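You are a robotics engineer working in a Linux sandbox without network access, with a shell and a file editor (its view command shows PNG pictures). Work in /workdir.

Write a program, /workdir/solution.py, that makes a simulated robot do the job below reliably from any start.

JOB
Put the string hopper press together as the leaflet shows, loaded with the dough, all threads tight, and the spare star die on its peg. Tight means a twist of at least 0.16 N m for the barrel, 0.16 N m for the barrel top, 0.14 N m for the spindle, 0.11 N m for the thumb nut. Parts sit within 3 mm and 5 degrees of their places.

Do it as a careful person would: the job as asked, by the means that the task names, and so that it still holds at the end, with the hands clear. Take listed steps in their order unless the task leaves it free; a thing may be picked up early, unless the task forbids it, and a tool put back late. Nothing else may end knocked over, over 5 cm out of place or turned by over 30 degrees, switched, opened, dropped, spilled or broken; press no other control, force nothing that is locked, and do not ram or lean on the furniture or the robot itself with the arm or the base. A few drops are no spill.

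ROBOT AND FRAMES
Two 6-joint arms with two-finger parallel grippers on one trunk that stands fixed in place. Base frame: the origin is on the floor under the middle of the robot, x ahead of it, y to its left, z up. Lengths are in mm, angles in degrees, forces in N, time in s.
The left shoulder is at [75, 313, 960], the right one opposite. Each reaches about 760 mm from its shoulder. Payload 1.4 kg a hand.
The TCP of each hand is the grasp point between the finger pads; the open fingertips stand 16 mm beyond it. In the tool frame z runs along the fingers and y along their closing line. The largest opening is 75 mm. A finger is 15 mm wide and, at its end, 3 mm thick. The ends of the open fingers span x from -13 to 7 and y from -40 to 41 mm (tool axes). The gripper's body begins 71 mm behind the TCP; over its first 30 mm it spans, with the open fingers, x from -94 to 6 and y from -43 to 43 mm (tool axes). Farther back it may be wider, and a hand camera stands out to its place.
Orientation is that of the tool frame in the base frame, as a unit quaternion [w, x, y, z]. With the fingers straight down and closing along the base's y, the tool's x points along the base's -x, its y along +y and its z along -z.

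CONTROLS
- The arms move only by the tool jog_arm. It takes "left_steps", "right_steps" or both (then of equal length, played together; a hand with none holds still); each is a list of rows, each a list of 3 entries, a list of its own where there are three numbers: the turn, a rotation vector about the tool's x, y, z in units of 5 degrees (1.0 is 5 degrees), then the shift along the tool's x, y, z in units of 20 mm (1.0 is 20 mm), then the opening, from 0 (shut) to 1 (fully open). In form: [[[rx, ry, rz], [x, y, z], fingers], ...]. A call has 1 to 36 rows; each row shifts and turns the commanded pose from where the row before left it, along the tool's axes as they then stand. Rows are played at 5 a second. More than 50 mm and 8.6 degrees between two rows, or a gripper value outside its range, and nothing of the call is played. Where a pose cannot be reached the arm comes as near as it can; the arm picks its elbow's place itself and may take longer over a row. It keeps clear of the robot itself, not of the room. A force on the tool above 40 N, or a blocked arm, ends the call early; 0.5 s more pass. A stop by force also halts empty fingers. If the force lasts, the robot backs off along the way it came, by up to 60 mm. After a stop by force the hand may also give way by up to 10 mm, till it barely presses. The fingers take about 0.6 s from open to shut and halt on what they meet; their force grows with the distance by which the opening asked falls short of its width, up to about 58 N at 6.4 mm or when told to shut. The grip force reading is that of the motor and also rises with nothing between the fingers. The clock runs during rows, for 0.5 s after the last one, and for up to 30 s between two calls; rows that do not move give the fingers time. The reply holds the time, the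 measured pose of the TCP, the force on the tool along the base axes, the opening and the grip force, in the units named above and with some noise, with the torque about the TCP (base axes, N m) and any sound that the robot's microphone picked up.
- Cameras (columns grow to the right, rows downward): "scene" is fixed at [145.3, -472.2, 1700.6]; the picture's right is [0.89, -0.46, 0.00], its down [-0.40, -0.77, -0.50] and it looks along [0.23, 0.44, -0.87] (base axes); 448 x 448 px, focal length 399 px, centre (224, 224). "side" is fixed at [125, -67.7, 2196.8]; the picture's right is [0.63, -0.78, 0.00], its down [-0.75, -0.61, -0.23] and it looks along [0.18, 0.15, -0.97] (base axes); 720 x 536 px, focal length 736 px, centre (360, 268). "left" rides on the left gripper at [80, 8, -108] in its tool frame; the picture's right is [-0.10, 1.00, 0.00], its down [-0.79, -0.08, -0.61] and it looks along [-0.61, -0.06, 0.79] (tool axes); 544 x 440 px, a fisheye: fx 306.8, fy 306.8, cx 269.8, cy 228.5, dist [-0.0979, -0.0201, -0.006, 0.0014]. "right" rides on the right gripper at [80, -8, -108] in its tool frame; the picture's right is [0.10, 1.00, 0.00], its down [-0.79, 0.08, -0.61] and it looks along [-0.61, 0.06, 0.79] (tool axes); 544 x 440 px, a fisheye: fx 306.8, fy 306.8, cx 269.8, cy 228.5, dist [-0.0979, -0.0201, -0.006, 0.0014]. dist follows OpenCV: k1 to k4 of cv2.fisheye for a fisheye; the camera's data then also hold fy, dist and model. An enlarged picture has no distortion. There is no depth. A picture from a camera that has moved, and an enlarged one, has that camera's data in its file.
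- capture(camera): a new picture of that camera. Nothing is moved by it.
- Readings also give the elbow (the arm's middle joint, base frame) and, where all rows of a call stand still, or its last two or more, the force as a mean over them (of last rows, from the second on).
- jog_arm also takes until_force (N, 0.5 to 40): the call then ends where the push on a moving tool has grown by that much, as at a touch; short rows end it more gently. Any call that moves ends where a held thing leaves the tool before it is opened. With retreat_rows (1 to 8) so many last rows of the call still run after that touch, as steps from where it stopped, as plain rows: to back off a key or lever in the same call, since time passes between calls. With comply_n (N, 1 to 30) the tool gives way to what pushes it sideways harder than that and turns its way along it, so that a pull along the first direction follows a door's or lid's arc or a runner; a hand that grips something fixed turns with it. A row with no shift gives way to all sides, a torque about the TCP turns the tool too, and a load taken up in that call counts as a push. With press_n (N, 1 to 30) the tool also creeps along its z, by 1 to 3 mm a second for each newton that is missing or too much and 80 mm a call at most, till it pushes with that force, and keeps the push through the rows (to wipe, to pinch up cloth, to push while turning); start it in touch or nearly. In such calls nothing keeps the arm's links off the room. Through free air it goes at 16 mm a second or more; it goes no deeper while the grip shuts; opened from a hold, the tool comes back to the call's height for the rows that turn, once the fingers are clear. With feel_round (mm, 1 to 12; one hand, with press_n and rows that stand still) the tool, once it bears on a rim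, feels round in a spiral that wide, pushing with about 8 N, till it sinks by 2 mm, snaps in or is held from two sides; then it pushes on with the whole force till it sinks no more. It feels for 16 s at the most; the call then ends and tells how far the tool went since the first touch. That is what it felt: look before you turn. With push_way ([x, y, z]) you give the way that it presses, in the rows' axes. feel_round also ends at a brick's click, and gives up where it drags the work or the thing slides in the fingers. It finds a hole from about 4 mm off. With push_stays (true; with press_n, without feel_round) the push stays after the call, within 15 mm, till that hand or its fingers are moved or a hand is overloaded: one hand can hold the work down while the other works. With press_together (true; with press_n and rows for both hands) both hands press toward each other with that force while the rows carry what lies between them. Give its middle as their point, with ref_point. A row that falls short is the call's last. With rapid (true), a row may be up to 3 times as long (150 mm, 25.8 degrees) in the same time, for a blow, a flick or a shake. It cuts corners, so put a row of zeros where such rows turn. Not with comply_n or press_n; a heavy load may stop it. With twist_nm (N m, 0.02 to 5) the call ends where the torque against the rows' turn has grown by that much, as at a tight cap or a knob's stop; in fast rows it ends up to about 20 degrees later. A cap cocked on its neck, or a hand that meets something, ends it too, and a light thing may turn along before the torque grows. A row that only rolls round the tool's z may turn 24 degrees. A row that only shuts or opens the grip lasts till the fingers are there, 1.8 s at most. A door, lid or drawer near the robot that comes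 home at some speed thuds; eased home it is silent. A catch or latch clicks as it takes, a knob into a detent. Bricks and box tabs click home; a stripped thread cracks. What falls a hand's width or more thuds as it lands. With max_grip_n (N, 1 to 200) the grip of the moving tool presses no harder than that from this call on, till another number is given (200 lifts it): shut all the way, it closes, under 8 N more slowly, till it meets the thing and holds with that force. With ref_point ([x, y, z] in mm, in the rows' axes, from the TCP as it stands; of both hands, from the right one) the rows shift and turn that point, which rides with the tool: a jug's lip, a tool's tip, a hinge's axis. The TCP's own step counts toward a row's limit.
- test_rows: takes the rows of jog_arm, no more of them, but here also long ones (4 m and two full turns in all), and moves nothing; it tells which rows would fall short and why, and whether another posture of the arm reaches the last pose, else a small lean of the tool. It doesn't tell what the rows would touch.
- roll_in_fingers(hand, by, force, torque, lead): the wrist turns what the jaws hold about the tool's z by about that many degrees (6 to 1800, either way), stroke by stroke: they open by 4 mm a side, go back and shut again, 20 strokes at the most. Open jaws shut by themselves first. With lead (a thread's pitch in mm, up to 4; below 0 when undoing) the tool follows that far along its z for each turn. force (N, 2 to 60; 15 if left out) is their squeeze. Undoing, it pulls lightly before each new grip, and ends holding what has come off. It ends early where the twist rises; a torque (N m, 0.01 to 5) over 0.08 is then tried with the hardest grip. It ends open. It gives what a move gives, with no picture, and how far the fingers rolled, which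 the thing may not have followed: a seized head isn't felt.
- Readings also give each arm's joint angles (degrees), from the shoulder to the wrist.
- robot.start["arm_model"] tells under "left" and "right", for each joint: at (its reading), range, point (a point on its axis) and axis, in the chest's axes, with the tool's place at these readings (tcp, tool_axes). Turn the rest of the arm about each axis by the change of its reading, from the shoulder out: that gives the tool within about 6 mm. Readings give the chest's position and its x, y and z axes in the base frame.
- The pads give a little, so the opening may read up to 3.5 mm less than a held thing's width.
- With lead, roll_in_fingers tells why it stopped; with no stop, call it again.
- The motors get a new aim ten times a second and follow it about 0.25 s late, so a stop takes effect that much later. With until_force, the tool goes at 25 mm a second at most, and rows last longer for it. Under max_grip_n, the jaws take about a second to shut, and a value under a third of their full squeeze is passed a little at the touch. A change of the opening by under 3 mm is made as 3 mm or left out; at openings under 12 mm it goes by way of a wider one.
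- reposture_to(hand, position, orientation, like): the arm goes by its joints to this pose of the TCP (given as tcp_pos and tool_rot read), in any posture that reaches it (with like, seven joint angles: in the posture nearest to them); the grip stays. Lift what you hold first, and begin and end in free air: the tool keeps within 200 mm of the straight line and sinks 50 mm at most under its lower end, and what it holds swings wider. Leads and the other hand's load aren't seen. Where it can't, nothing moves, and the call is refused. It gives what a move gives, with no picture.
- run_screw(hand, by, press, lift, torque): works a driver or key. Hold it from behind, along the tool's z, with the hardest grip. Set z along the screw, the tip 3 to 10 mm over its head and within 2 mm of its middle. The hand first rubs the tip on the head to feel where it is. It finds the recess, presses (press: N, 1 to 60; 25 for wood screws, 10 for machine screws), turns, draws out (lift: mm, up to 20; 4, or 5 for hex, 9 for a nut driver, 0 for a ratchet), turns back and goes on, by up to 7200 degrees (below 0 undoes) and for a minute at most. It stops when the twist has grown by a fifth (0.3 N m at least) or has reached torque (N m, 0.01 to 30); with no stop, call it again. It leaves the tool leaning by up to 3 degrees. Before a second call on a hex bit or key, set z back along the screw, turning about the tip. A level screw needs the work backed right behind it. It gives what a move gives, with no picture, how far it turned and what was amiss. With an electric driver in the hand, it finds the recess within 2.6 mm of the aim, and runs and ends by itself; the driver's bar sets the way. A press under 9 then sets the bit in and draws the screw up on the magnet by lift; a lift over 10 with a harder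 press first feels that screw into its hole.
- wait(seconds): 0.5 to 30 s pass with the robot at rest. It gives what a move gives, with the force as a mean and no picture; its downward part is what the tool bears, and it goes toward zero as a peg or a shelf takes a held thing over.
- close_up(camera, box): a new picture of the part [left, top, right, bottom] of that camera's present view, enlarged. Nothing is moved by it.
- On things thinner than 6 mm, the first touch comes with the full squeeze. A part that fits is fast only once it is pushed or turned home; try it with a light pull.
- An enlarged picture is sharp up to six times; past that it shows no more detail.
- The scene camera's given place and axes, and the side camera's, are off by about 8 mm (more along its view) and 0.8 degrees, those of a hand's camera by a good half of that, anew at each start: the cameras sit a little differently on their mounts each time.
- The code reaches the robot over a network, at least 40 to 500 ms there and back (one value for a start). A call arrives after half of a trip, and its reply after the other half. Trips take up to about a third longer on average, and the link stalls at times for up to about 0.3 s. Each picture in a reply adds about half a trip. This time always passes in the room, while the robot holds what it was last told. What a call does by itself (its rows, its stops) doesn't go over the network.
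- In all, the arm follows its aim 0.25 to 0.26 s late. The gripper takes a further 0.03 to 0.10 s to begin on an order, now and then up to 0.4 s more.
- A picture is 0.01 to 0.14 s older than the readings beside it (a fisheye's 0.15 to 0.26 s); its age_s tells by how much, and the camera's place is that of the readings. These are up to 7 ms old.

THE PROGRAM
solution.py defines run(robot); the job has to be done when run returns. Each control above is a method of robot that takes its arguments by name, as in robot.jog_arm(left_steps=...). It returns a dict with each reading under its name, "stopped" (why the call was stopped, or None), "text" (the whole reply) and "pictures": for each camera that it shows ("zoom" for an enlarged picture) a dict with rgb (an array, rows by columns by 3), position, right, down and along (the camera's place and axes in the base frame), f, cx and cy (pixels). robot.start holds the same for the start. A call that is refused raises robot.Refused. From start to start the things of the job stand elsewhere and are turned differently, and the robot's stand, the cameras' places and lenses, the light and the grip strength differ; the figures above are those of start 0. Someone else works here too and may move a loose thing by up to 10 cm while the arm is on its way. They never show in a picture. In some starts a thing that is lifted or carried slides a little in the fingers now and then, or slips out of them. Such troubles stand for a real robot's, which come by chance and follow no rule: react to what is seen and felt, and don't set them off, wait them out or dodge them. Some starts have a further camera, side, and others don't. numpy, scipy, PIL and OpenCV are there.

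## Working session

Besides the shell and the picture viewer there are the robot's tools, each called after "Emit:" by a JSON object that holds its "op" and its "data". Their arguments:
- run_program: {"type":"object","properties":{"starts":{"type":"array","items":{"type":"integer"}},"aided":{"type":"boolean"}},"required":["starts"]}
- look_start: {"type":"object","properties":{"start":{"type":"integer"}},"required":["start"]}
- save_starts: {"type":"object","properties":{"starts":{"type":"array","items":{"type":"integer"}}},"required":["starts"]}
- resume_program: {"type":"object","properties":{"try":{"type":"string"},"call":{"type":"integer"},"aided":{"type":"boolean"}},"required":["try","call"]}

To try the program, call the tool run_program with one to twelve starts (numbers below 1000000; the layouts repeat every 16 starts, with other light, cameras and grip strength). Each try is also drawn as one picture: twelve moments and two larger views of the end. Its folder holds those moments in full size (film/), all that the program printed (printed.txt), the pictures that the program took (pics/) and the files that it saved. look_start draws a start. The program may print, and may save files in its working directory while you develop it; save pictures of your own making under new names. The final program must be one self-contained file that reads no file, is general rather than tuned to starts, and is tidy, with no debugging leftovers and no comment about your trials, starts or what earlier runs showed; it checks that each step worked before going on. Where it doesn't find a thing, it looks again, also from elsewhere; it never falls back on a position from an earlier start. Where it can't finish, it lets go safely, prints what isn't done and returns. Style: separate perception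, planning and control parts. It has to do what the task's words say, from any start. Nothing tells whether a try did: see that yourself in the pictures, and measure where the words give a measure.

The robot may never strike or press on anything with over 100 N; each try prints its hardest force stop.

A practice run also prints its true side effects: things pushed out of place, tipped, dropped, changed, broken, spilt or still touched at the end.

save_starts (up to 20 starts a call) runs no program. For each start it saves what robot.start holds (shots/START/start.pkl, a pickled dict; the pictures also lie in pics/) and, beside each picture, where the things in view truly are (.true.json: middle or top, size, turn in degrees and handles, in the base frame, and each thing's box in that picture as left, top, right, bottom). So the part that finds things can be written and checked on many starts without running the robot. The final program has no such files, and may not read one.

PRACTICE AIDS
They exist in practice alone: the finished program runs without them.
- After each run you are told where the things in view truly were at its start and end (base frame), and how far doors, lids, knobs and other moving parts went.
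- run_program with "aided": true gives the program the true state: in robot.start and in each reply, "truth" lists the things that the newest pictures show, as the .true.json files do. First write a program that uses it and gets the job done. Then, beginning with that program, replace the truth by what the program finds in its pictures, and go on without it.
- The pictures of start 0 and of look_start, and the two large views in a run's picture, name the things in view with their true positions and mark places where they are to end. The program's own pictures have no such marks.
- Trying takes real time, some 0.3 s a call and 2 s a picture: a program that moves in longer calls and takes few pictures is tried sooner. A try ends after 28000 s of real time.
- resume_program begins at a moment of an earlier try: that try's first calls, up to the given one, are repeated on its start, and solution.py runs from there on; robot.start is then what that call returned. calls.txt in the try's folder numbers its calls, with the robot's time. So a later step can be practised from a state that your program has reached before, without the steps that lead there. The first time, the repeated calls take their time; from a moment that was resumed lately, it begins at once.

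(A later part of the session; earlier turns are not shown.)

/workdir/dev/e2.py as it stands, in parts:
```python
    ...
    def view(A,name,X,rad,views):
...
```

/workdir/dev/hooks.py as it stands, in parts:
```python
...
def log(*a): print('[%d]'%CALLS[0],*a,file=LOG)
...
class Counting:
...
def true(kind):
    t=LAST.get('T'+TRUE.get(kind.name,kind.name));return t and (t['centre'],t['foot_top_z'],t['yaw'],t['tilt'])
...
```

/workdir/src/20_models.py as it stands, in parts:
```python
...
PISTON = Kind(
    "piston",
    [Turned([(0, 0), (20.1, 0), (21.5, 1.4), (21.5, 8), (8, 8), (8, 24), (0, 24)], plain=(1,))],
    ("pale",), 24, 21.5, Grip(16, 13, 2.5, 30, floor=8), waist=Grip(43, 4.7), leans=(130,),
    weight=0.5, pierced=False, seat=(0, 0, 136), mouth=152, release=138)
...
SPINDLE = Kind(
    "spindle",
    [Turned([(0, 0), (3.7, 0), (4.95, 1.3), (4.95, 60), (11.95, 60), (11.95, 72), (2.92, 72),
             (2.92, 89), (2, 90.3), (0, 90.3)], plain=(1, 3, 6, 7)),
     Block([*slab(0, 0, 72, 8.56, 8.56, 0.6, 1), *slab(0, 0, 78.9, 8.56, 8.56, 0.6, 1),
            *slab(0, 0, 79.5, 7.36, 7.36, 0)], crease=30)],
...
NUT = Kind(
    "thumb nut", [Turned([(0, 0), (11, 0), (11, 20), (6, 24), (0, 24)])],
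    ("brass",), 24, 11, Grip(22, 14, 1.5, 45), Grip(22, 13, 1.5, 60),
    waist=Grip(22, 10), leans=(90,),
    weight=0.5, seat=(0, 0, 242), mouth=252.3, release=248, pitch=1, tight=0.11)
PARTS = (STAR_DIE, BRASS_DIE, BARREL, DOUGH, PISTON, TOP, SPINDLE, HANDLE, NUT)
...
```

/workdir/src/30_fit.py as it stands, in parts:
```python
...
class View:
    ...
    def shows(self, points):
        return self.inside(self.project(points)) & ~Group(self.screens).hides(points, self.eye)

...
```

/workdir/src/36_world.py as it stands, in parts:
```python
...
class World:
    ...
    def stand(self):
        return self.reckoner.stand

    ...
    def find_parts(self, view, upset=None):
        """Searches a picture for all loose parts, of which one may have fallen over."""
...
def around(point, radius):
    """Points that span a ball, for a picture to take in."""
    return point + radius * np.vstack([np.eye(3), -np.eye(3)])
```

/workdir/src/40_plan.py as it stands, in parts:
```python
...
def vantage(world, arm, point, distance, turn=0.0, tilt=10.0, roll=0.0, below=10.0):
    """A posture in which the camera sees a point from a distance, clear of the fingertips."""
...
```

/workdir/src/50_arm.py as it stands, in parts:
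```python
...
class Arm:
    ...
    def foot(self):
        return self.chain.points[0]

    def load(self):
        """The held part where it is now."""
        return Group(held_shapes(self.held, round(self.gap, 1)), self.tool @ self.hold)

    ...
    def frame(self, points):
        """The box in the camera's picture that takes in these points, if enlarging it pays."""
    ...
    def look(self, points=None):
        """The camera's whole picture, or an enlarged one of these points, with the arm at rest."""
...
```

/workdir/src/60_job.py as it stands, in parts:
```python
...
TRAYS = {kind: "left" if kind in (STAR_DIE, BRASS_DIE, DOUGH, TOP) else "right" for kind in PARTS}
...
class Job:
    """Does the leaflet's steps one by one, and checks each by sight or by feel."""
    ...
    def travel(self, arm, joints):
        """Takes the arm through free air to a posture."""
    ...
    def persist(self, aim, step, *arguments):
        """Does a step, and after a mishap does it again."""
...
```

```bash
cd /workdir; cat src/40_plan.py
```

```text
# ======================================================================
# Planning: postures, grasps and paths
# ======================================================================

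STRAIGHT_ELBOW, BENT_ELBOW, STEADY_ELBOW = 20.0, 50.0, 75.0
TILTS, STEEP_TILTS = range(-40, 50, 5), range(-65, 75, 5)
TRAVEL_ROOM = 30.0
LONGEST_STROKE = 150.0
RISE = 15.0         # how far over its mouth a part is brought before it is lined up


def hand_pose(tip, yaw, tilt):
    """The tool's pose with the fingertips at a point, tilted from down toward the bearing yaw."""
    axes = rotation((0, 0, yaw)) @ rotation((0, 180 - tilt, 0))
    return pose(tip - axes @ FINGERTIP, axes)


def hand_yaw(tool):
    return bearing(tool[:3, 1]) - 90


def hand_tilt(tool):
    return np.degrees(np.arctan2(tool[:3, 2] @ heading(hand_yaw(tool)), -tool[2, 2]))


def backed(tool, distance):
    """The tool's pose drawn back along its fingers."""
    return shifted(tool, -distance * tool[:3, 2])


def outward(arm, point):
    return bearing(point - arm.foot)


def reach(arm, tool, near=None, margin=3.0):
    """Joint angles for a pose of the tool that keep a margin to the limits, or None."""
    low, high = arm.chain.low + margin, arm.chain.high - margin
    low[2] = max(low[2], STRAIGHT_ELBOW + 2 * margin)
    if near is None:
        swing = np.sign(arm.chain.axes[0, 2]) * outward(arm, tool[:3, 3])
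        near = np.array([swing, 35, 85, 50, 90, 0.0])
    return solve_joints(arm.forward, tool, near, low, high)


def clearance(world, arm, joints, gap, without=None, tips=True):
    """The least room between the arm with its load and the table, its things or the trunk."""
    tool, _, places, _ = arm.forward(joints)
    balls = hand_balls(5 * round(gap / 5))
    balls = balls if tips else balls[balls[:, 2] < 4]
    fingers = tool[:3, 2]
    motor = places[4] + 25 * unit(np.cross(fingers, np.cross(places[4] - places[5], fingers)))
    points = np.vstack([apply(tool, balls[:, :3]), np.linspace(places[2], places[4], 5), motor])
    radii = np.r_[balls[:, 3], [45] * 5, 44]
    if arm.held and tips:
        corners = np.vstack(Group(arm.held.shapes, tool @ arm.hold).hulls())[::2]
        points, radii = np.vstack([points, corners]), np.r_[radii, np.zeros(len(corners))]
    room = min((points[:, 2] - radii).min() - world.table - TRAY_FLOOR,
               (TRUNK.distance(points) - radii).min(), 60)
    for body in world.obstacles(without):
        near = np.linalg.norm(points[:, :2] - body.position[:2], axis=1) - radii < 130 + room
        if near.any():
            room = min(room, (body.distance(points[near]) - radii[near]).min())
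    return room


def straight_path(arm, goal, step=15.0, whole=True):
    """Joint angles that take the hand along a straight line to a pose, or as far as it can go."""
    start, joints, path = arm.tool, arm.joints, []
    twist = difference(goal, start)
    count = 1 + int(max(norm(twist[:3]) / step, norm(twist[3:]) / 8))
    for share in np.arange(1, count + 1) / count:
        joints = reach(arm, nudged(start, share * twist), joints, margin=0.5)
        if joints is None and (whole or not path):
            raise Trouble("a pose is out of reach")
        if joints is None:
            break
        path.append(joints)
    return path


def raised(arm, joints, height):
    """The posture with the hand lifted as far toward a height as it goes, drawn in if need be."""
    tool = arm.forward(joints)[0]
    inward = -heading(outward(arm, tool[:3, 3]))
    for rise, drawn in product(np.arange(height - tool[2, 3], 0, -40), range(0, 200, 20)):
        posture = reach(arm, shifted(tool, UP * rise + inward * drawn), joints)
        if posture is not None:
            return posture
    return joints


def free_path(world, arm, goal):
    """Joint angles that lead to the goal posture over the things on the table.

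    Near its two ends, which may lie close to something, the path needs less room.
    """
    gap = max(arm.gap, arm.asked_gap)
    ends = np.array([arm.forward(joints)[0][:3, 3] for joints in (arm.joints, goal)])
    rooms = np.array([clearance(world, arm, joints, gap) - 2 for joints in (arm.joints, goal)])

    def spare_room(joints):
        aside = np.linalg.norm(arm.forward(joints)[0][:2, 3] - ends[:, :2], axis=1)
        return clearance(world, arm, joints, gap) - min(TRAVEL_ROOM, *(rooms + 0.6 * aside))

    best = (-np.inf, [goal])
    for height in np.r_[0, np.arange(ends[:, 2].min() + 25, world.table + 380, 25)]:
        path = [*(raised(arm, end, height) for end in (arm.joints, goal) if height), goal]
        spare = np.inf
        for a, b in zip([arm.joints, *path], path):
            for joints in np.linspace(a, b, 3 + int(np.abs(b - a).max() / 2.5))[1:-1]:
                if spare > best[0]:
                    spare = min(spare, spare_room(joints))
        if spare >= 0:
            return path
        best = max(best, (spare, path), key=lambda item: item[0])
    if best[0] < 12 - TRAVEL_ROOM:
        raise Trouble("there is no free way for the arm")
    return best[1]


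def vantage(world, arm, point, distance, turn=0.0, tilt=10.0, roll=0.0, below=10.0):
    """A posture in which the camera sees a point from a distance, clear of the fingertips."""
    eye = arm.mount[:3, 3]
    sight = rotation((0, below, 0)) @ unit(FINGERTIP - eye)
    for more in range(0, 45, 5):
        for share in (1.0, 0.6):
            tool = hand_pose(np.zeros(3), outward(arm, point) + turn * share, tilt + more)
            tool = tool @ pose(turn=(roll * share, 0, 0))
            tool = shifted(tool, point - apply(tool, eye + sight * distance))
            joints = reach(arm, tool, margin=5)
            if joints is not None and clearance(world, arm, joints, FULL_GAP) > 40:
                return joints
    return None


def rate_posture(world, arm, tip, yaw, tilt, gap, rise, without=None):
    """What it costs to work at a point with this hand pose, coming from rise mm above.

    At the press, where no part is left out, the fine work wants the elbow bent further.
    """
    joints = reach(arm, hand_pose(tip, yaw, tilt), margin=6)
    if joints is None:
        return np.inf
    above = reach(arm, hand_pose(tip + UP * rise, yaw, tilt), joints, 4)
    if above is None:
        return np.inf
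    room = clearance(world, arm, joints, gap, without, tips=False)
    stretch = max(BENT_ELBOW - min(joints[2], above[2]), 0)
    stretch += 0.5 * max(STEADY_ELBOW - joints[2], 0) * (without is None)
    return np.inf if room < 3 else 1.5 * max(14 - room, 0) + 0.5 * stretch


def best_yaw(world, arm, tip, yaws, *posture):
    """The cheapest of some bearings (cost, yaw) for the hand, its posture's cost included.

    Bearings that have been tried at this place cost more.
    """
    tried = np.array([yaw for place, yaw in world.tried if norm((place - tip)[:2]) < 20])
    best = (np.inf, None)
    for cost, yaw in sorted(yaws):
        cost += 8 * np.exp(-(wrap(tried - yaw) / 20) ** 2).sum()
        if cost < best[0]:
            best = min(best, (cost + rate_posture(world, arm, tip, yaw, *posture), yaw),
                       key=lambda item: item[0])
    return best


def rate_yaws(arm, point, yaws=None):
    """These bearings, or all, each with a cost for turning the hand from straight out."""
    straight = outward(arm, point)
    yaws = straight + np.arange(-105, 106, 15) if yaws is None else yaws
    return [(0.08 * abs(wrap(yaw - straight)), yaw) for yaw in yaws]


def grip_on(kind, frame):
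    return kind.waist if has_fallen(frame) else kind.grip


def hover_height(kind, grip):
    """How far from its grip the hand waits before it comes down on a part."""
    if grip is kind.waist:
        return min(kind.radius, kind.height) + 25
    return max(kind.height - grip.height + 15, 28)


def lean_toward(frame, yaw):
    """How far a part leans toward a bearing. The hand's tilt must grow by that to right it."""
    return np.degrees(np.arctan2(frame[:3, 2] @ heading(yaw), frame[2, 2]))


def crosswise(kind, frame):
    """The bearing that the hand must have, or have reversed, to grip a part; None if any does."""
    if kind is HANDLE:
        return yaw_of(frame)
    return bearing(frame[:3, 2]) if abs(frame[2, 2]) < 0.99 else None


def grasp_pose(kind, frame, yaw, tilt):
    """The tool's pose for gripping a loose part, from about this bearing."""
    across = crosswise(kind, frame)
    yaw = yaw if across is None else yaw + wrap(across - yaw, 180)
    if has_fallen(frame):
        return backed(hand_pose(apply(frame, UP * kind.waist.height), yaw, tilt), -7)
    height = kind.grip.height_at(tilt + lean_toward(frame, yaw))
    return hand_pose(apply(frame, UP * height), yaw, tilt)


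def stances(arm, kind, frame):
    """The ways to face a loose part: bearings with their costs, and its lean toward them."""
    point, across = frame[:3, 3], crosswise(kind, frame)
    if across is None:
        leans = (-180, 180) if has_fallen(frame) else (0,)
        return [(rate_yaws(arm, point), lean) for lean in leans]
    leans = [(yaw, lean_toward(frame, yaw)) for yaw in (across, across + 180)]
    leans += [(yaw, lean - 360 * np.sign(lean)) for yaw, lean in leans if abs(lean) > 160]
    return [(rate_yaws(arm, point, [yaw]), lean) for yaw, lean in leans]


def remoteness(arm, frame):
    """The cost of working far from the shoulder, where the hand's pose is known less well."""
    return 0.05 * norm((arm.foot - frame[:3, 3])[:2])


def rate_grasp(world, arm, kind, yaws, tilt):
    """The cheapest of some bearings for gripping a loose part with this tilt, after its cost."""
    frame = world.loose[kind]
    grip, tip = grip_on(kind, frame), apply(grasp_pose(kind, frame, yaws[0][1], tilt), FINGERTIP)
    return best_yaw(world, arm, tip, yaws, tilt, grip.opening, hover_height(kind, grip), kind)


def plan_seating(world, arm, kind, tilt):
    """The cost and the bearing of the hand for bringing a part to its seat."""
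    tip = apply(world.stand, (*kind.seat[:2], kind.release + kind.grip.height_at(tilt)))
    if kind is HANDLE:
        square = yaw_of(world.stand @ world.fitted[SPINDLE])
        yaws = rate_yaws(arm, tip, square + np.arange(0, 360, 90))
    elif kind.pitch:
        # The hand comes wound back, with as long a first stroke before it as it can have.
        yaws = [(0.12 * (60 - back), outward(arm, tip) + back) for back in range(60, 10, -10)]
    else:
        yaws = rate_yaws(arm, tip)
    rise = RISE + kind.mouth - kind.release
    return best_yaw(world, arm, tip, yaws, tilt, kind.grip.width + 8, rise)


def plan_grasp(world, arms, kind):
    """The arm, its bearing and its tilt for taking a part so that it can bring it to its seat.

    The spindle cannot be stood up on the tray, so the hand may bring it at a steeper tilt.
    """
    frame, steepest, best = world.loose[kind], 70 if kind is SPINDLE else 46, (np.inf, None)
    for arm in sorted(arms, key=lambda arm: remoteness(arm, frame)):
        far = remoteness(arm, frame)
        for yaws, lean in stances(arm, kind, frame):
            for tilt in sorted(TILTS, key=lambda tilt: abs(tilt + lean - kind.tilt)):
                cost = far + 0.4 * abs(tilt + lean - kind.tilt)
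                if cost < best[0] and -3 < tilt + lean < steepest:
                    cost += plan_seating(world, arm, kind, tilt + lean)[0]
                    if cost < best[0]:
                        more, yaw = rate_grasp(world, arm, kind, yaws, tilt)
                        best = min(best, (cost + more, (arm, yaw, tilt)), key=lambda item: item[0])
    return best[1]


def release_options(world, arm, kind):
    """Places, bearings and tilts at which the hand can let go of a fallen part, with their costs.

    At a steep tilt the hand has to stay a little higher. The handle is set on one end beside
    the place, and tips over onto it toward the hand.
    """
    lift, options = UP * (kind.radius - 4), []
    places = sorted(world.level_places(kind), key=lambda place: norm(place - arm.foot))[:2]
    for place, turn, tilt in product(places, (-105, -75, 0, 75, 105), STEEP_TILTS):
        yaw = outward(arm, place) + turn
        if kind is HANDLE:
            half = kind.radius * np.sign(tilt) * heading(yaw)
            if not world.has_room(kind, np.linspace(place - half, place + half, 9)):
                continue
            place = place + 0.8 * half
        for drop in (-3, 9, 21):
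            cost = rate_posture(world, arm, place + lift + UP * drop, yaw, tilt, FULL_GAP, 35, kind)
            if cost < np.inf:
                options.append((cost + 25 * drop / kind.radius, (place + UP * drop, yaw, tilt)))
    return options


def rate_release(arm, kind, place, yaw, lean):
    """What it costs to let go of a part that leans so far toward the bearing yaw.

    Best of all it comes to stand. Else it should lie with its head across the arm's line and
    a little toward the robot, from where the hand can turn it farthest.
    """
    if kind is HANDLE:
        return 0.25 * abs(lean) if abs(lean) < 82 else np.inf
    tipping = np.degrees(np.arctan2(kind.radius, kind.height / 2))
    if abs(lean) < 0.85 * tipping and not kind.holder:
        return 0.7 * abs(lean)
    head = abs(wrap(yaw + 180 * (lean < 0) - outward(arm, place)))
    return min(60 + 0.5 * rest + 2 * abs(abs(lean) - rest) + 0.5 * abs(head - 105)
               for rest in kind.leans)


def plan_righting(world, arms, kind):
    """A grasp of a fallen part, and the place, bearing and tilt for setting it down again."""
    best = (np.inf, None, None)
    for arm in arms:
        releases, far = release_options(world, arm, kind), remoteness(arm, world.loose[kind])
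        for (yaws, lean), tilt in product(stances(arm, kind, world.loose[kind]), STEEP_TILTS):
            cost, yaw = rate_grasp(world, arm, kind, yaws, tilt)
            for more, (place, facing, final) in releases if cost < np.inf else ():
                total = far + 0.5 * (cost + more) + rate_release(arm, kind, place, facing,
                                                                 tilt + lean - final)
                if total < best[0]:
                    best = total, (arm, yaw, tilt), (place, facing, final)
    if best[0] == np.inf:
        raise Trouble(f"the {kind.name} cannot be reached")
    return best[1:]


def carrying_pose(arm, point, yaw):
    """The tool's pose that holds its part upright on a point, with the hand at a bearing."""
    tool = turned(arm.tool, -lean_of(arm.tool @ arm.hold), point)
    tool = turned(tool, UP * (yaw - hand_yaw(tool)), point)
    return shifted(tool, point - (tool @ arm.hold)[:3, 3])


def resting_pose(arm, place, yaw, tilt):
    """The tool's pose that sets its part on a place: upright, or else with this tilt."""
    if tilt is None:
        return carrying_pose(arm, place, yaw)
    tool = hand_pose(place, yaw, tilt)
    return shifted(tool, UP * (place - footing(arm.held, tool @ arm.hold)))


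def stroke_range(world, arm, tool):
    """How far the hand can turn either way about the press's axis from this pose."""
    axis, limits = world.stand[:3, 3], []
    straight = wrap(outward(arm, axis) - hand_yaw(tool))
    for step in (-5, 5):
        angle, joints = straight, reach(arm, turned(tool, UP * straight, axis))
        while joints is not None and abs(angle - straight) < LONGEST_STROKE:
            joints = reach(arm, turned(tool, UP * (angle + step), axis), joints, 9)
            angle += step * (joints is not None)
        limits.append(angle)
    return limits


def plan_strokes(world, arm, tip, wanted, hover):
    """The least tilt at which the hand can turn this far about a point, and its two end bearings.

    The less it is tilted, the truer the reading of the twist.
    """
    plans, straight = [(-np.inf, 0, 0, 0)], outward(arm, tip)
    for tilt in range(10, 50, 5):
        tool = hand_pose(tip, straight, tilt)
        if reach(arm, backed(tool, hover), margin=5) is not None:
            low, high = stroke_range(world, arm, tool)
            merit = min(high - low, wanted) - 1.5 * tilt
            plans.append((merit, tilt, straight + low, straight + high))
    _, tilt, low, high = max(plans)
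    if high - low < 20:
        raise Trouble("the thread is out of reach")
    return tilt, low, high


def plan_drag(world, arms):
    """The shift over the bare table that brings the stand nearest to both arms."""
    x, length, width, corner = PLATE
    rim = np.array(slab(x, 0, 0, length, width, corner, 3))
    rim = apply(world.stand, np.vstack([np.linspace(a, b, 1 + int(norm(b - a) / 10), endpoint=False)
                                        for a, b in zip(rim, np.roll(rim, -1, 0))]))[:, :2]
    cells = np.c_[world.cells.reshape(-1, 2), np.full(world.bare.size, world.table + 6)]
    under = (world.press().distance(cells) < 14).reshape(world.bare.shape)
    bare = cv2.morphologyEx((world.bare | under).astype(np.uint8), cv2.MORPH_CLOSE, np.ones((2, 2)))
    room = cv2.distanceTransform(bare, cv2.DIST_L2, 5) * world.CELL

    def room_at(shift):
        places = (rim + shift - world.cells[0, 0]) / world.CELL
        return pick_pixels(room, places[:, ::-1]).min()

    def cost(shift):
        ring = world.stand[:2, 3] + shift
        far = {side: norm(ring - arm.foot[:2]) for side, arm in arms.items()}
        return max(far["right"], far["left"] - 40, 400) + 0.05 * norm(shift)

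    shifts = [np.array([dx, dy], float) for dx in range(-260, 1, 10) for dy in range(-120, 121, 10)]
    for shift in sorted(shifts, key=cost):
        if cost(shift) > cost(np.zeros(2)) - 15:
            break
        if all(room_at(shift * share) >= 8 + 10 * min(2 * share, 1)
               for share in np.linspace(1, 0.1, 10)):
            return np.r_[shift, 0]
    return None
```

```bash
cd /workdir; ls runs/071_start113/pics | grep png | tr '\n' ' '; echo; python3 dev/mont.py /tmp/m.png 3 544 runs/071_start113/pics/0{29,32,36}_left.png runs/071_start113/pics/0{65,69,74,78}_right.png runs/071_start113/pics/070_zoom.png runs/071_start113/pics/000_scene.png; cat dev/mont.py; cat dev/core.py
```

```text
000_left.png 000_right.png 000_scene.png 000_side.png 006_zoom.png 007_left.png 008_zoom.png 012_zoom.png 017_zoom.png 021_zoom.png 025_zoom.png 029_left.png 032_left.png 036_left.png 043_zoom.png 044_right.png 045_zoom.png 049_zoom.png 053_zoom.png 057_zoom.png 061_zoom.png 065_right.png 069_right.png 070_zoom.png 074_right.png 078_right.png 084_zoom.png 096_zoom.png 100_zoom.png 123_zoom.png 127_zoom.png 133_zoom.png 139_zoom.png 147_zoom.png 149_zoom.png 153_zoom.png 156_zoom.png 162_zoom.png 168_zoom.png 170_zoom.png 173_zoom.png 179_zoom.png 183_zoom.png 189_zoom.png 203_zoom.png 205_zoom.png 215_zoom.png 240_zoom.png 345_zoom.png 349_zoom.png 353_zoom.png 359_zoom.png 361_zoom.png 363_zoom.png 367_zoom.png 372_zoom.png 379_zoom.png 384_zoom.png 389_zoom.png 391_zoom.png 396_zoom.png 401_zoom.png 407_zoom.png 412_zoom.png 419_zoom.png 422_zoom.png 424_zoom.png 431_zoom.png 454_zoom.png 491_zoom.png 497_zoom.png 503_zoom.png 508_zoom.png 511_zoom.png 514_zoom.png 523_zoom.png 545_zoom.png 568_zoom.png 607_zoom.png 608_zoom.png 614_zoom.png 620_zoom.png 626_zoom.png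 628_zoom.png 630_zoom.png 640_zoom.png 642_zoom.png 645_zoom.png 648_zoom.png 649_zoom.png 651_zoom.png 
import cv2, numpy as np, sys
def mont(ims, n, w=None):
    if w: ims=[cv2.resize(i,(w,int(i.shape[0]*w/i.shape[1])),interpolation=cv2.INTER_AREA) for i in ims]
    H=max(i.shape[0] for i in ims); W=max(i.shape[1] for i in ims)
    out=np.zeros((H*((len(ims)+n-1)//n),W*n,3),np.uint8)
    for k,i in enumerate(ims): out[k//n*H:k//n*H+i.shape[0],k%n*W:k%n*W+i.shape[1]]=i
    return out
if __name__=='__main__':
    out=sys.argv[1]; n=int(sys.argv[2]); w=int(sys.argv[3])
    ims=[]
    for f in sys.argv[4:]:
        im=cv2.imread(f)
        if w: im=cv2.resize(im,(w,int(im.shape[0]*w/im.shape[1])),interpolation=cv2.INTER_AREA if w<im.shape[1] else cv2.INTER_CUBIC)
        cv2.putText(im,f.split('/')[-1][:-4],(3,14),0,0.45,(0,255,255),1); ims.append(im)
    cv2.imwrite(out,mont(ims,n))
import glob,os,sys,pickle,json,time
_d=os.path.dirname(os.path.abspath(__file__))
for _f in sorted(glob.glob(_d+'/../src/*.py')): exec(compile(open(_f).read(),_f,'exec'))
np.set_printoptions(precision=2,suppress=True,linewidth=170)
from mont import mont
def overlay(view,bodies,scale=1,flip=True):
    im=cv2.resize(view.rgb[...,::-1],None,fx=scale,fy=scale,interpolation=cv2.INTER_CUBIC)
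    for b in bodies:
        o=Outline(view,b,[x for x in [*view.screens,*bodies] if x is not b])
        if len(o)<1: continue
        _,px,n=o.place();way,w=o.offsets(3)
        for p,a,b in zip(px,way,w):
            cv2.circle(im,tuple(np.round(((p+0.5)*scale-0.5)*16).astype(int)),int(16*0.9),(255,255,0) if b>0 and abs(a)<1.5 else (255,0,255),-1,cv2.LINE_AA,4)
    return im[::-1,::-1].copy() if flip else im
def tool_of(r,h):
    q=r[h+'_tool_rot'];return pose(r[h+'_tcp_pos'],Rotation.from_quat([*q[1:],q[0]]).as_matrix())
TRUE={'stand':'press stand','dough':'dough roll'}
```

View /tmp/m.png

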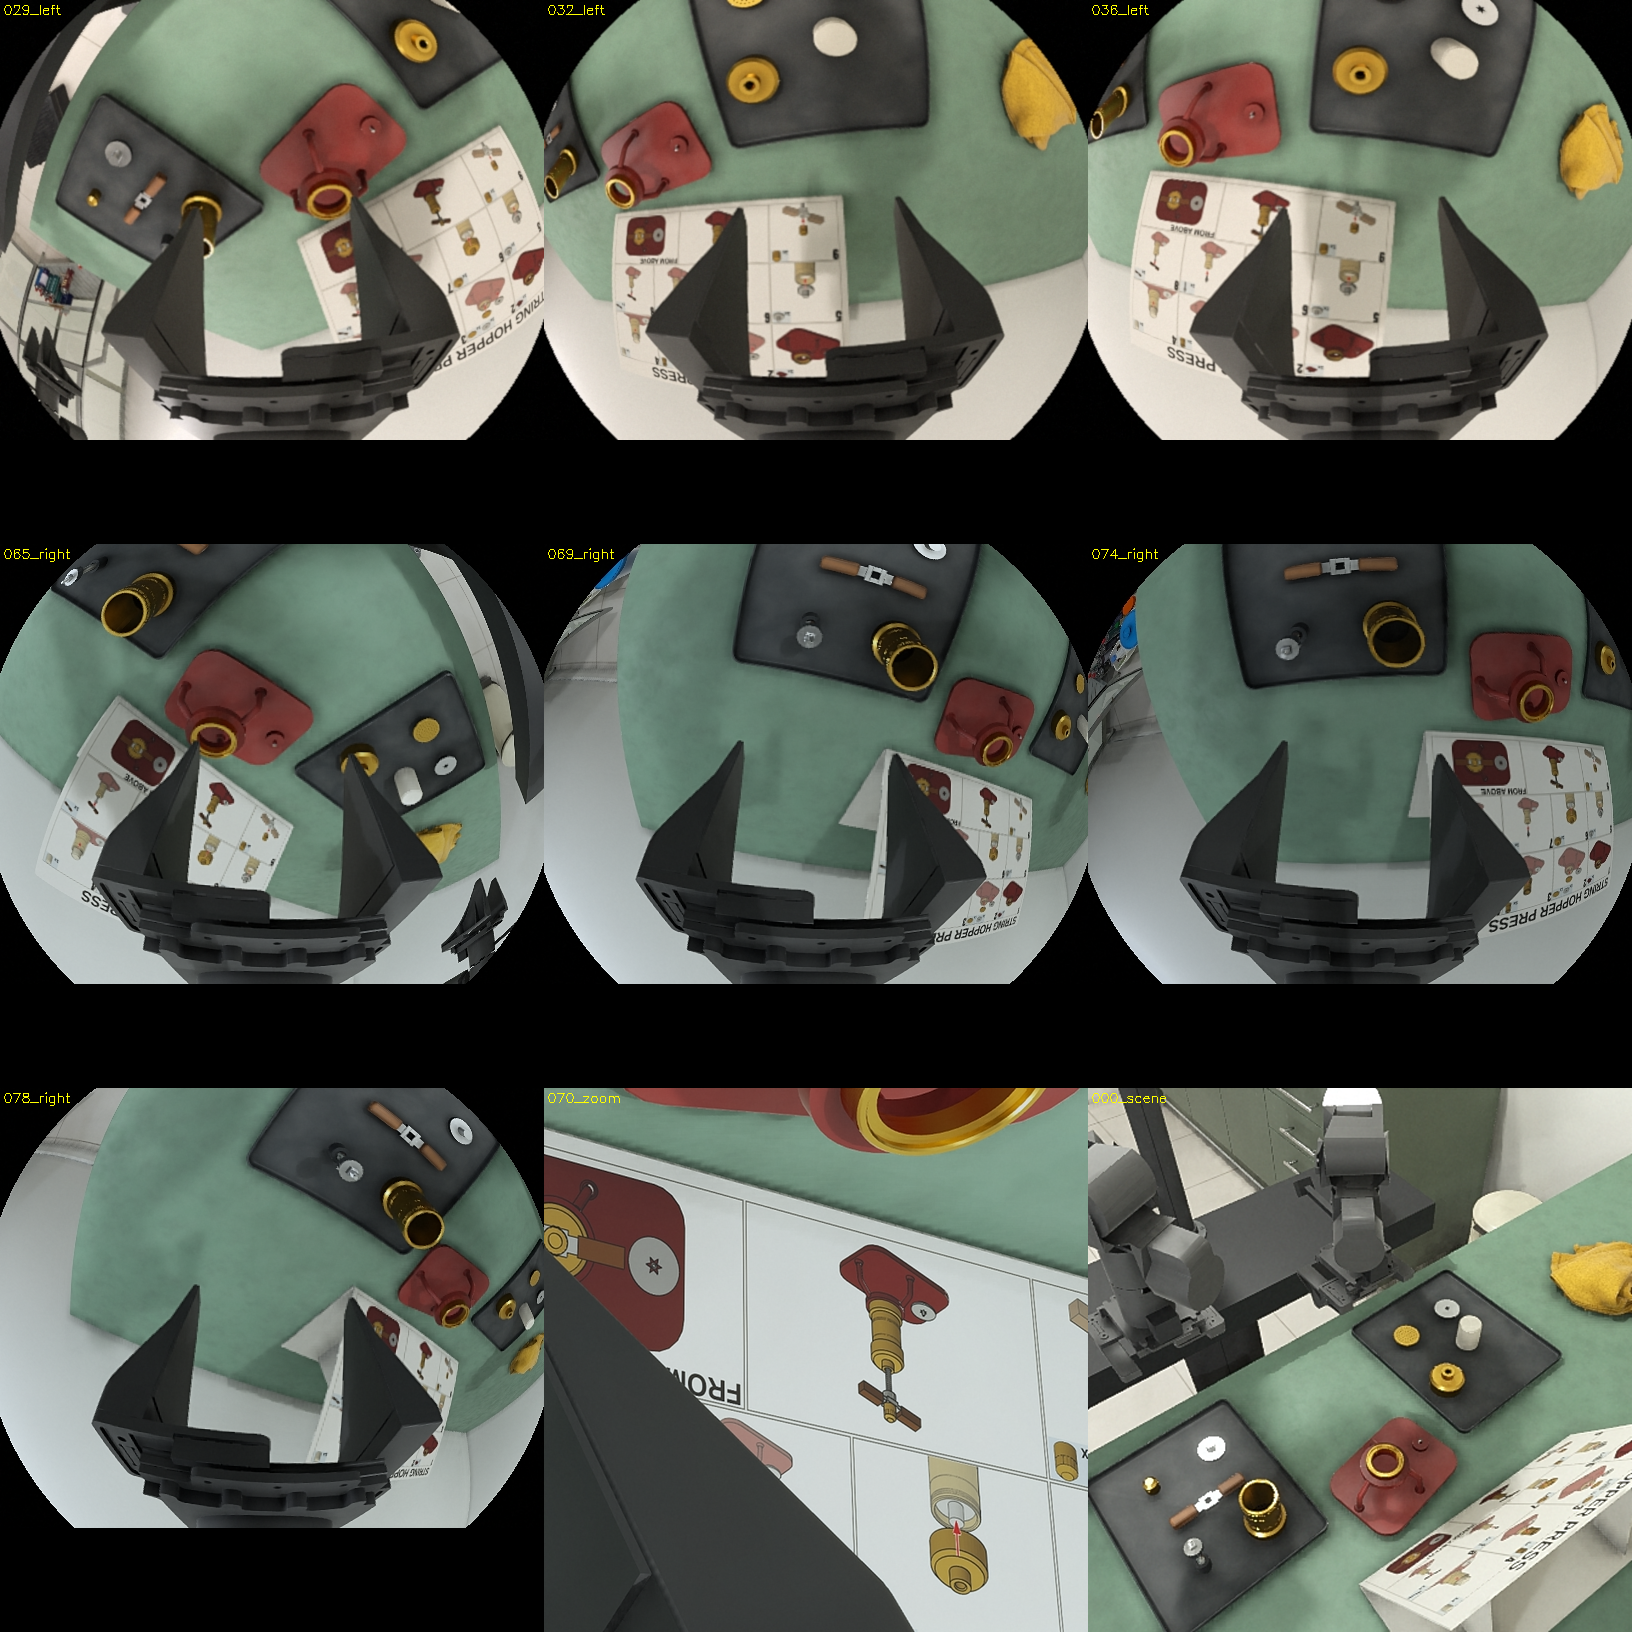

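```bash
cd /workdir; ls shots | tr '\n' ' '; ls shots/1 shots/1/pics; python3 - <<'E'
import json,glob
for s in range(16):
    T={}
    for f in glob.glob(f'shots/{s}/pics/*.true.json'):
        d=json.load(open(f))
        for t in (d if isinstance(d,list) else d.get('things',d)):
            T[t['name']]=t
    if s==0: print(T.keys()); print(T[list(T)[0]])
    print(s,' | '.join('%s %s %s %s'%(k,[round(x) for x in t['centre']],[round(x) for x in t['size']] if s==0 else '',round(t['yaw'])) for k,t in sorted(T.items()) if 'tray' in k or 'stand' in k or 'leaf' in k))
E
```

```text
0 1 10 11 12 13 14 15 2 3 4 5 6 7 8 9 shots/1:
pics
start.pkl

shots/1/pics:
000_left.json
000_left.png
000_left.true.json
000_right.json
000_right.png
000_right.true.json
000_scene.json
000_scene.png
000_scene.true.json
000_side.json
000_side.png
000_side.true.json
dict_keys(['press stand', 'brass die', 'star die', 'dough roll', 'piston', 'cross handle', 'barrel', 'barrel top', 'spindle', 'thumb nut', 'yellow t-shirt', 'parts tray'])
{'name': 'press stand', 'centre': [520.0, 114.0, 761.0], 'size': [184.0, 136.0, 82.0], 'yaw': 172.0, 'tilt': 0, 'foot_top_z': [720.0, 802.0], 'box': [24, 216, 88, 296]}
0 parts tray [484, -162, 733] [260, 300, 26] -83 | press stand [520, 114, 761] [184, 136, 82] 172
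1 leaflet [720, 109, 853]  -92 | parts tray [380, -213, 733]  -88 | press stand [513, 50, 761]  -79
2 parts tray [476, 311, 727]  -91 | press stand [490, 51, 761]  75
3 parts tray [556, 328, 727]  -86 | press stand [533, 50, 761]  -33
4 parts tray [431, 412, 727]  -89 | press stand [437, 146, 761]  25
5 parts tray [461, -258, 733]  -89 | press stand [537, -7, 761]  -98
6 parts tray [469, -163, 733]  -88 | press stand [500, 110, 761]  93
7 parts tray [511, 276, 727]  -94 | press stand [548, -3, 761]  130
8 parts tray [472, -208, 733]  -96 | press stand [573, 78, 761]  6
9 parts tray [427, 441, 727]  -85 | press stand [520, 152, 761]  -103
10 parts tray [480, 215, 727]  -90 | press stand [582, -41, 761]  -111
11 parts tray [487, -109, 733]  -89 | press stand [514, 171, 761]  19
12 parts tray [430, 315, 727]  -90 | press stand [497, 54, 761]  124
13 parts tray [437, 231, 727]  -92 | press stand [530, -40, 761]  172
14 parts tray [474, -175, 733]  -89 | press stand [543, 121, 761]  -176
15 parts tray [418, -222, 733]  -86 | press stand [529, 29, 761]  8
```

```bash
cd /workdir; cat dev/build.sh dev/full.py; cat > dev/bench.py <<'E'
@guarded
def run(robot):
    job=Job(Counting(robot));w=job.world
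    job.persist("stand", job.spot_stand);job.middle=w.stand[1,3]
    for arm in job.arms.values():
        job.persist("learn",job.learn_arm,arm)
        side=np.sign(arm.foot[1])
        for i,(x,y,turn) in enumerate(((470, 265, 0), (370, 265, 0), (470, 200, 25), (520, 320, -25), (400, 60, 0))):
            point=np.array([x,job.middle+side*y,w.table])
            joints=vantage(w,arm,point,370,side*turn,tilt=5,below=24)
            if joints is None: log('SPOT',arm.side,i,'none');continue
            job.travel(arm,joints);view=arm.look();log('SPOT',arm.side,i)
            w.find_parts(view)
            if i in (0,2):
                for kind in PARTS:
                    t=true(kind)
                    if TRAYS[kind]==arm.side and t and (i==0 or kind in (SPINDLE,NUT,PISTON)):
                        pts=around(np.array(t[0],float),max(kind.radius,kind.height/2)+20)
                        if view.shows(pts).all() and arm.frame(pts):
                            arm.look(pts);log('ZOOM',kind.name)
    print('ok')
E
dev/build.sh dev/bench.py
```

```text
#!/bin/bash
cd /workdir; cat src/*.py dev/hooks.py "$1" > solution.py; python3 -m py_compile solution.py
@guarded
def run(robot):
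    _run(Counting(robot));say('calls',CALLS[0],'real %.0fs'%(time.time()-T0))
```

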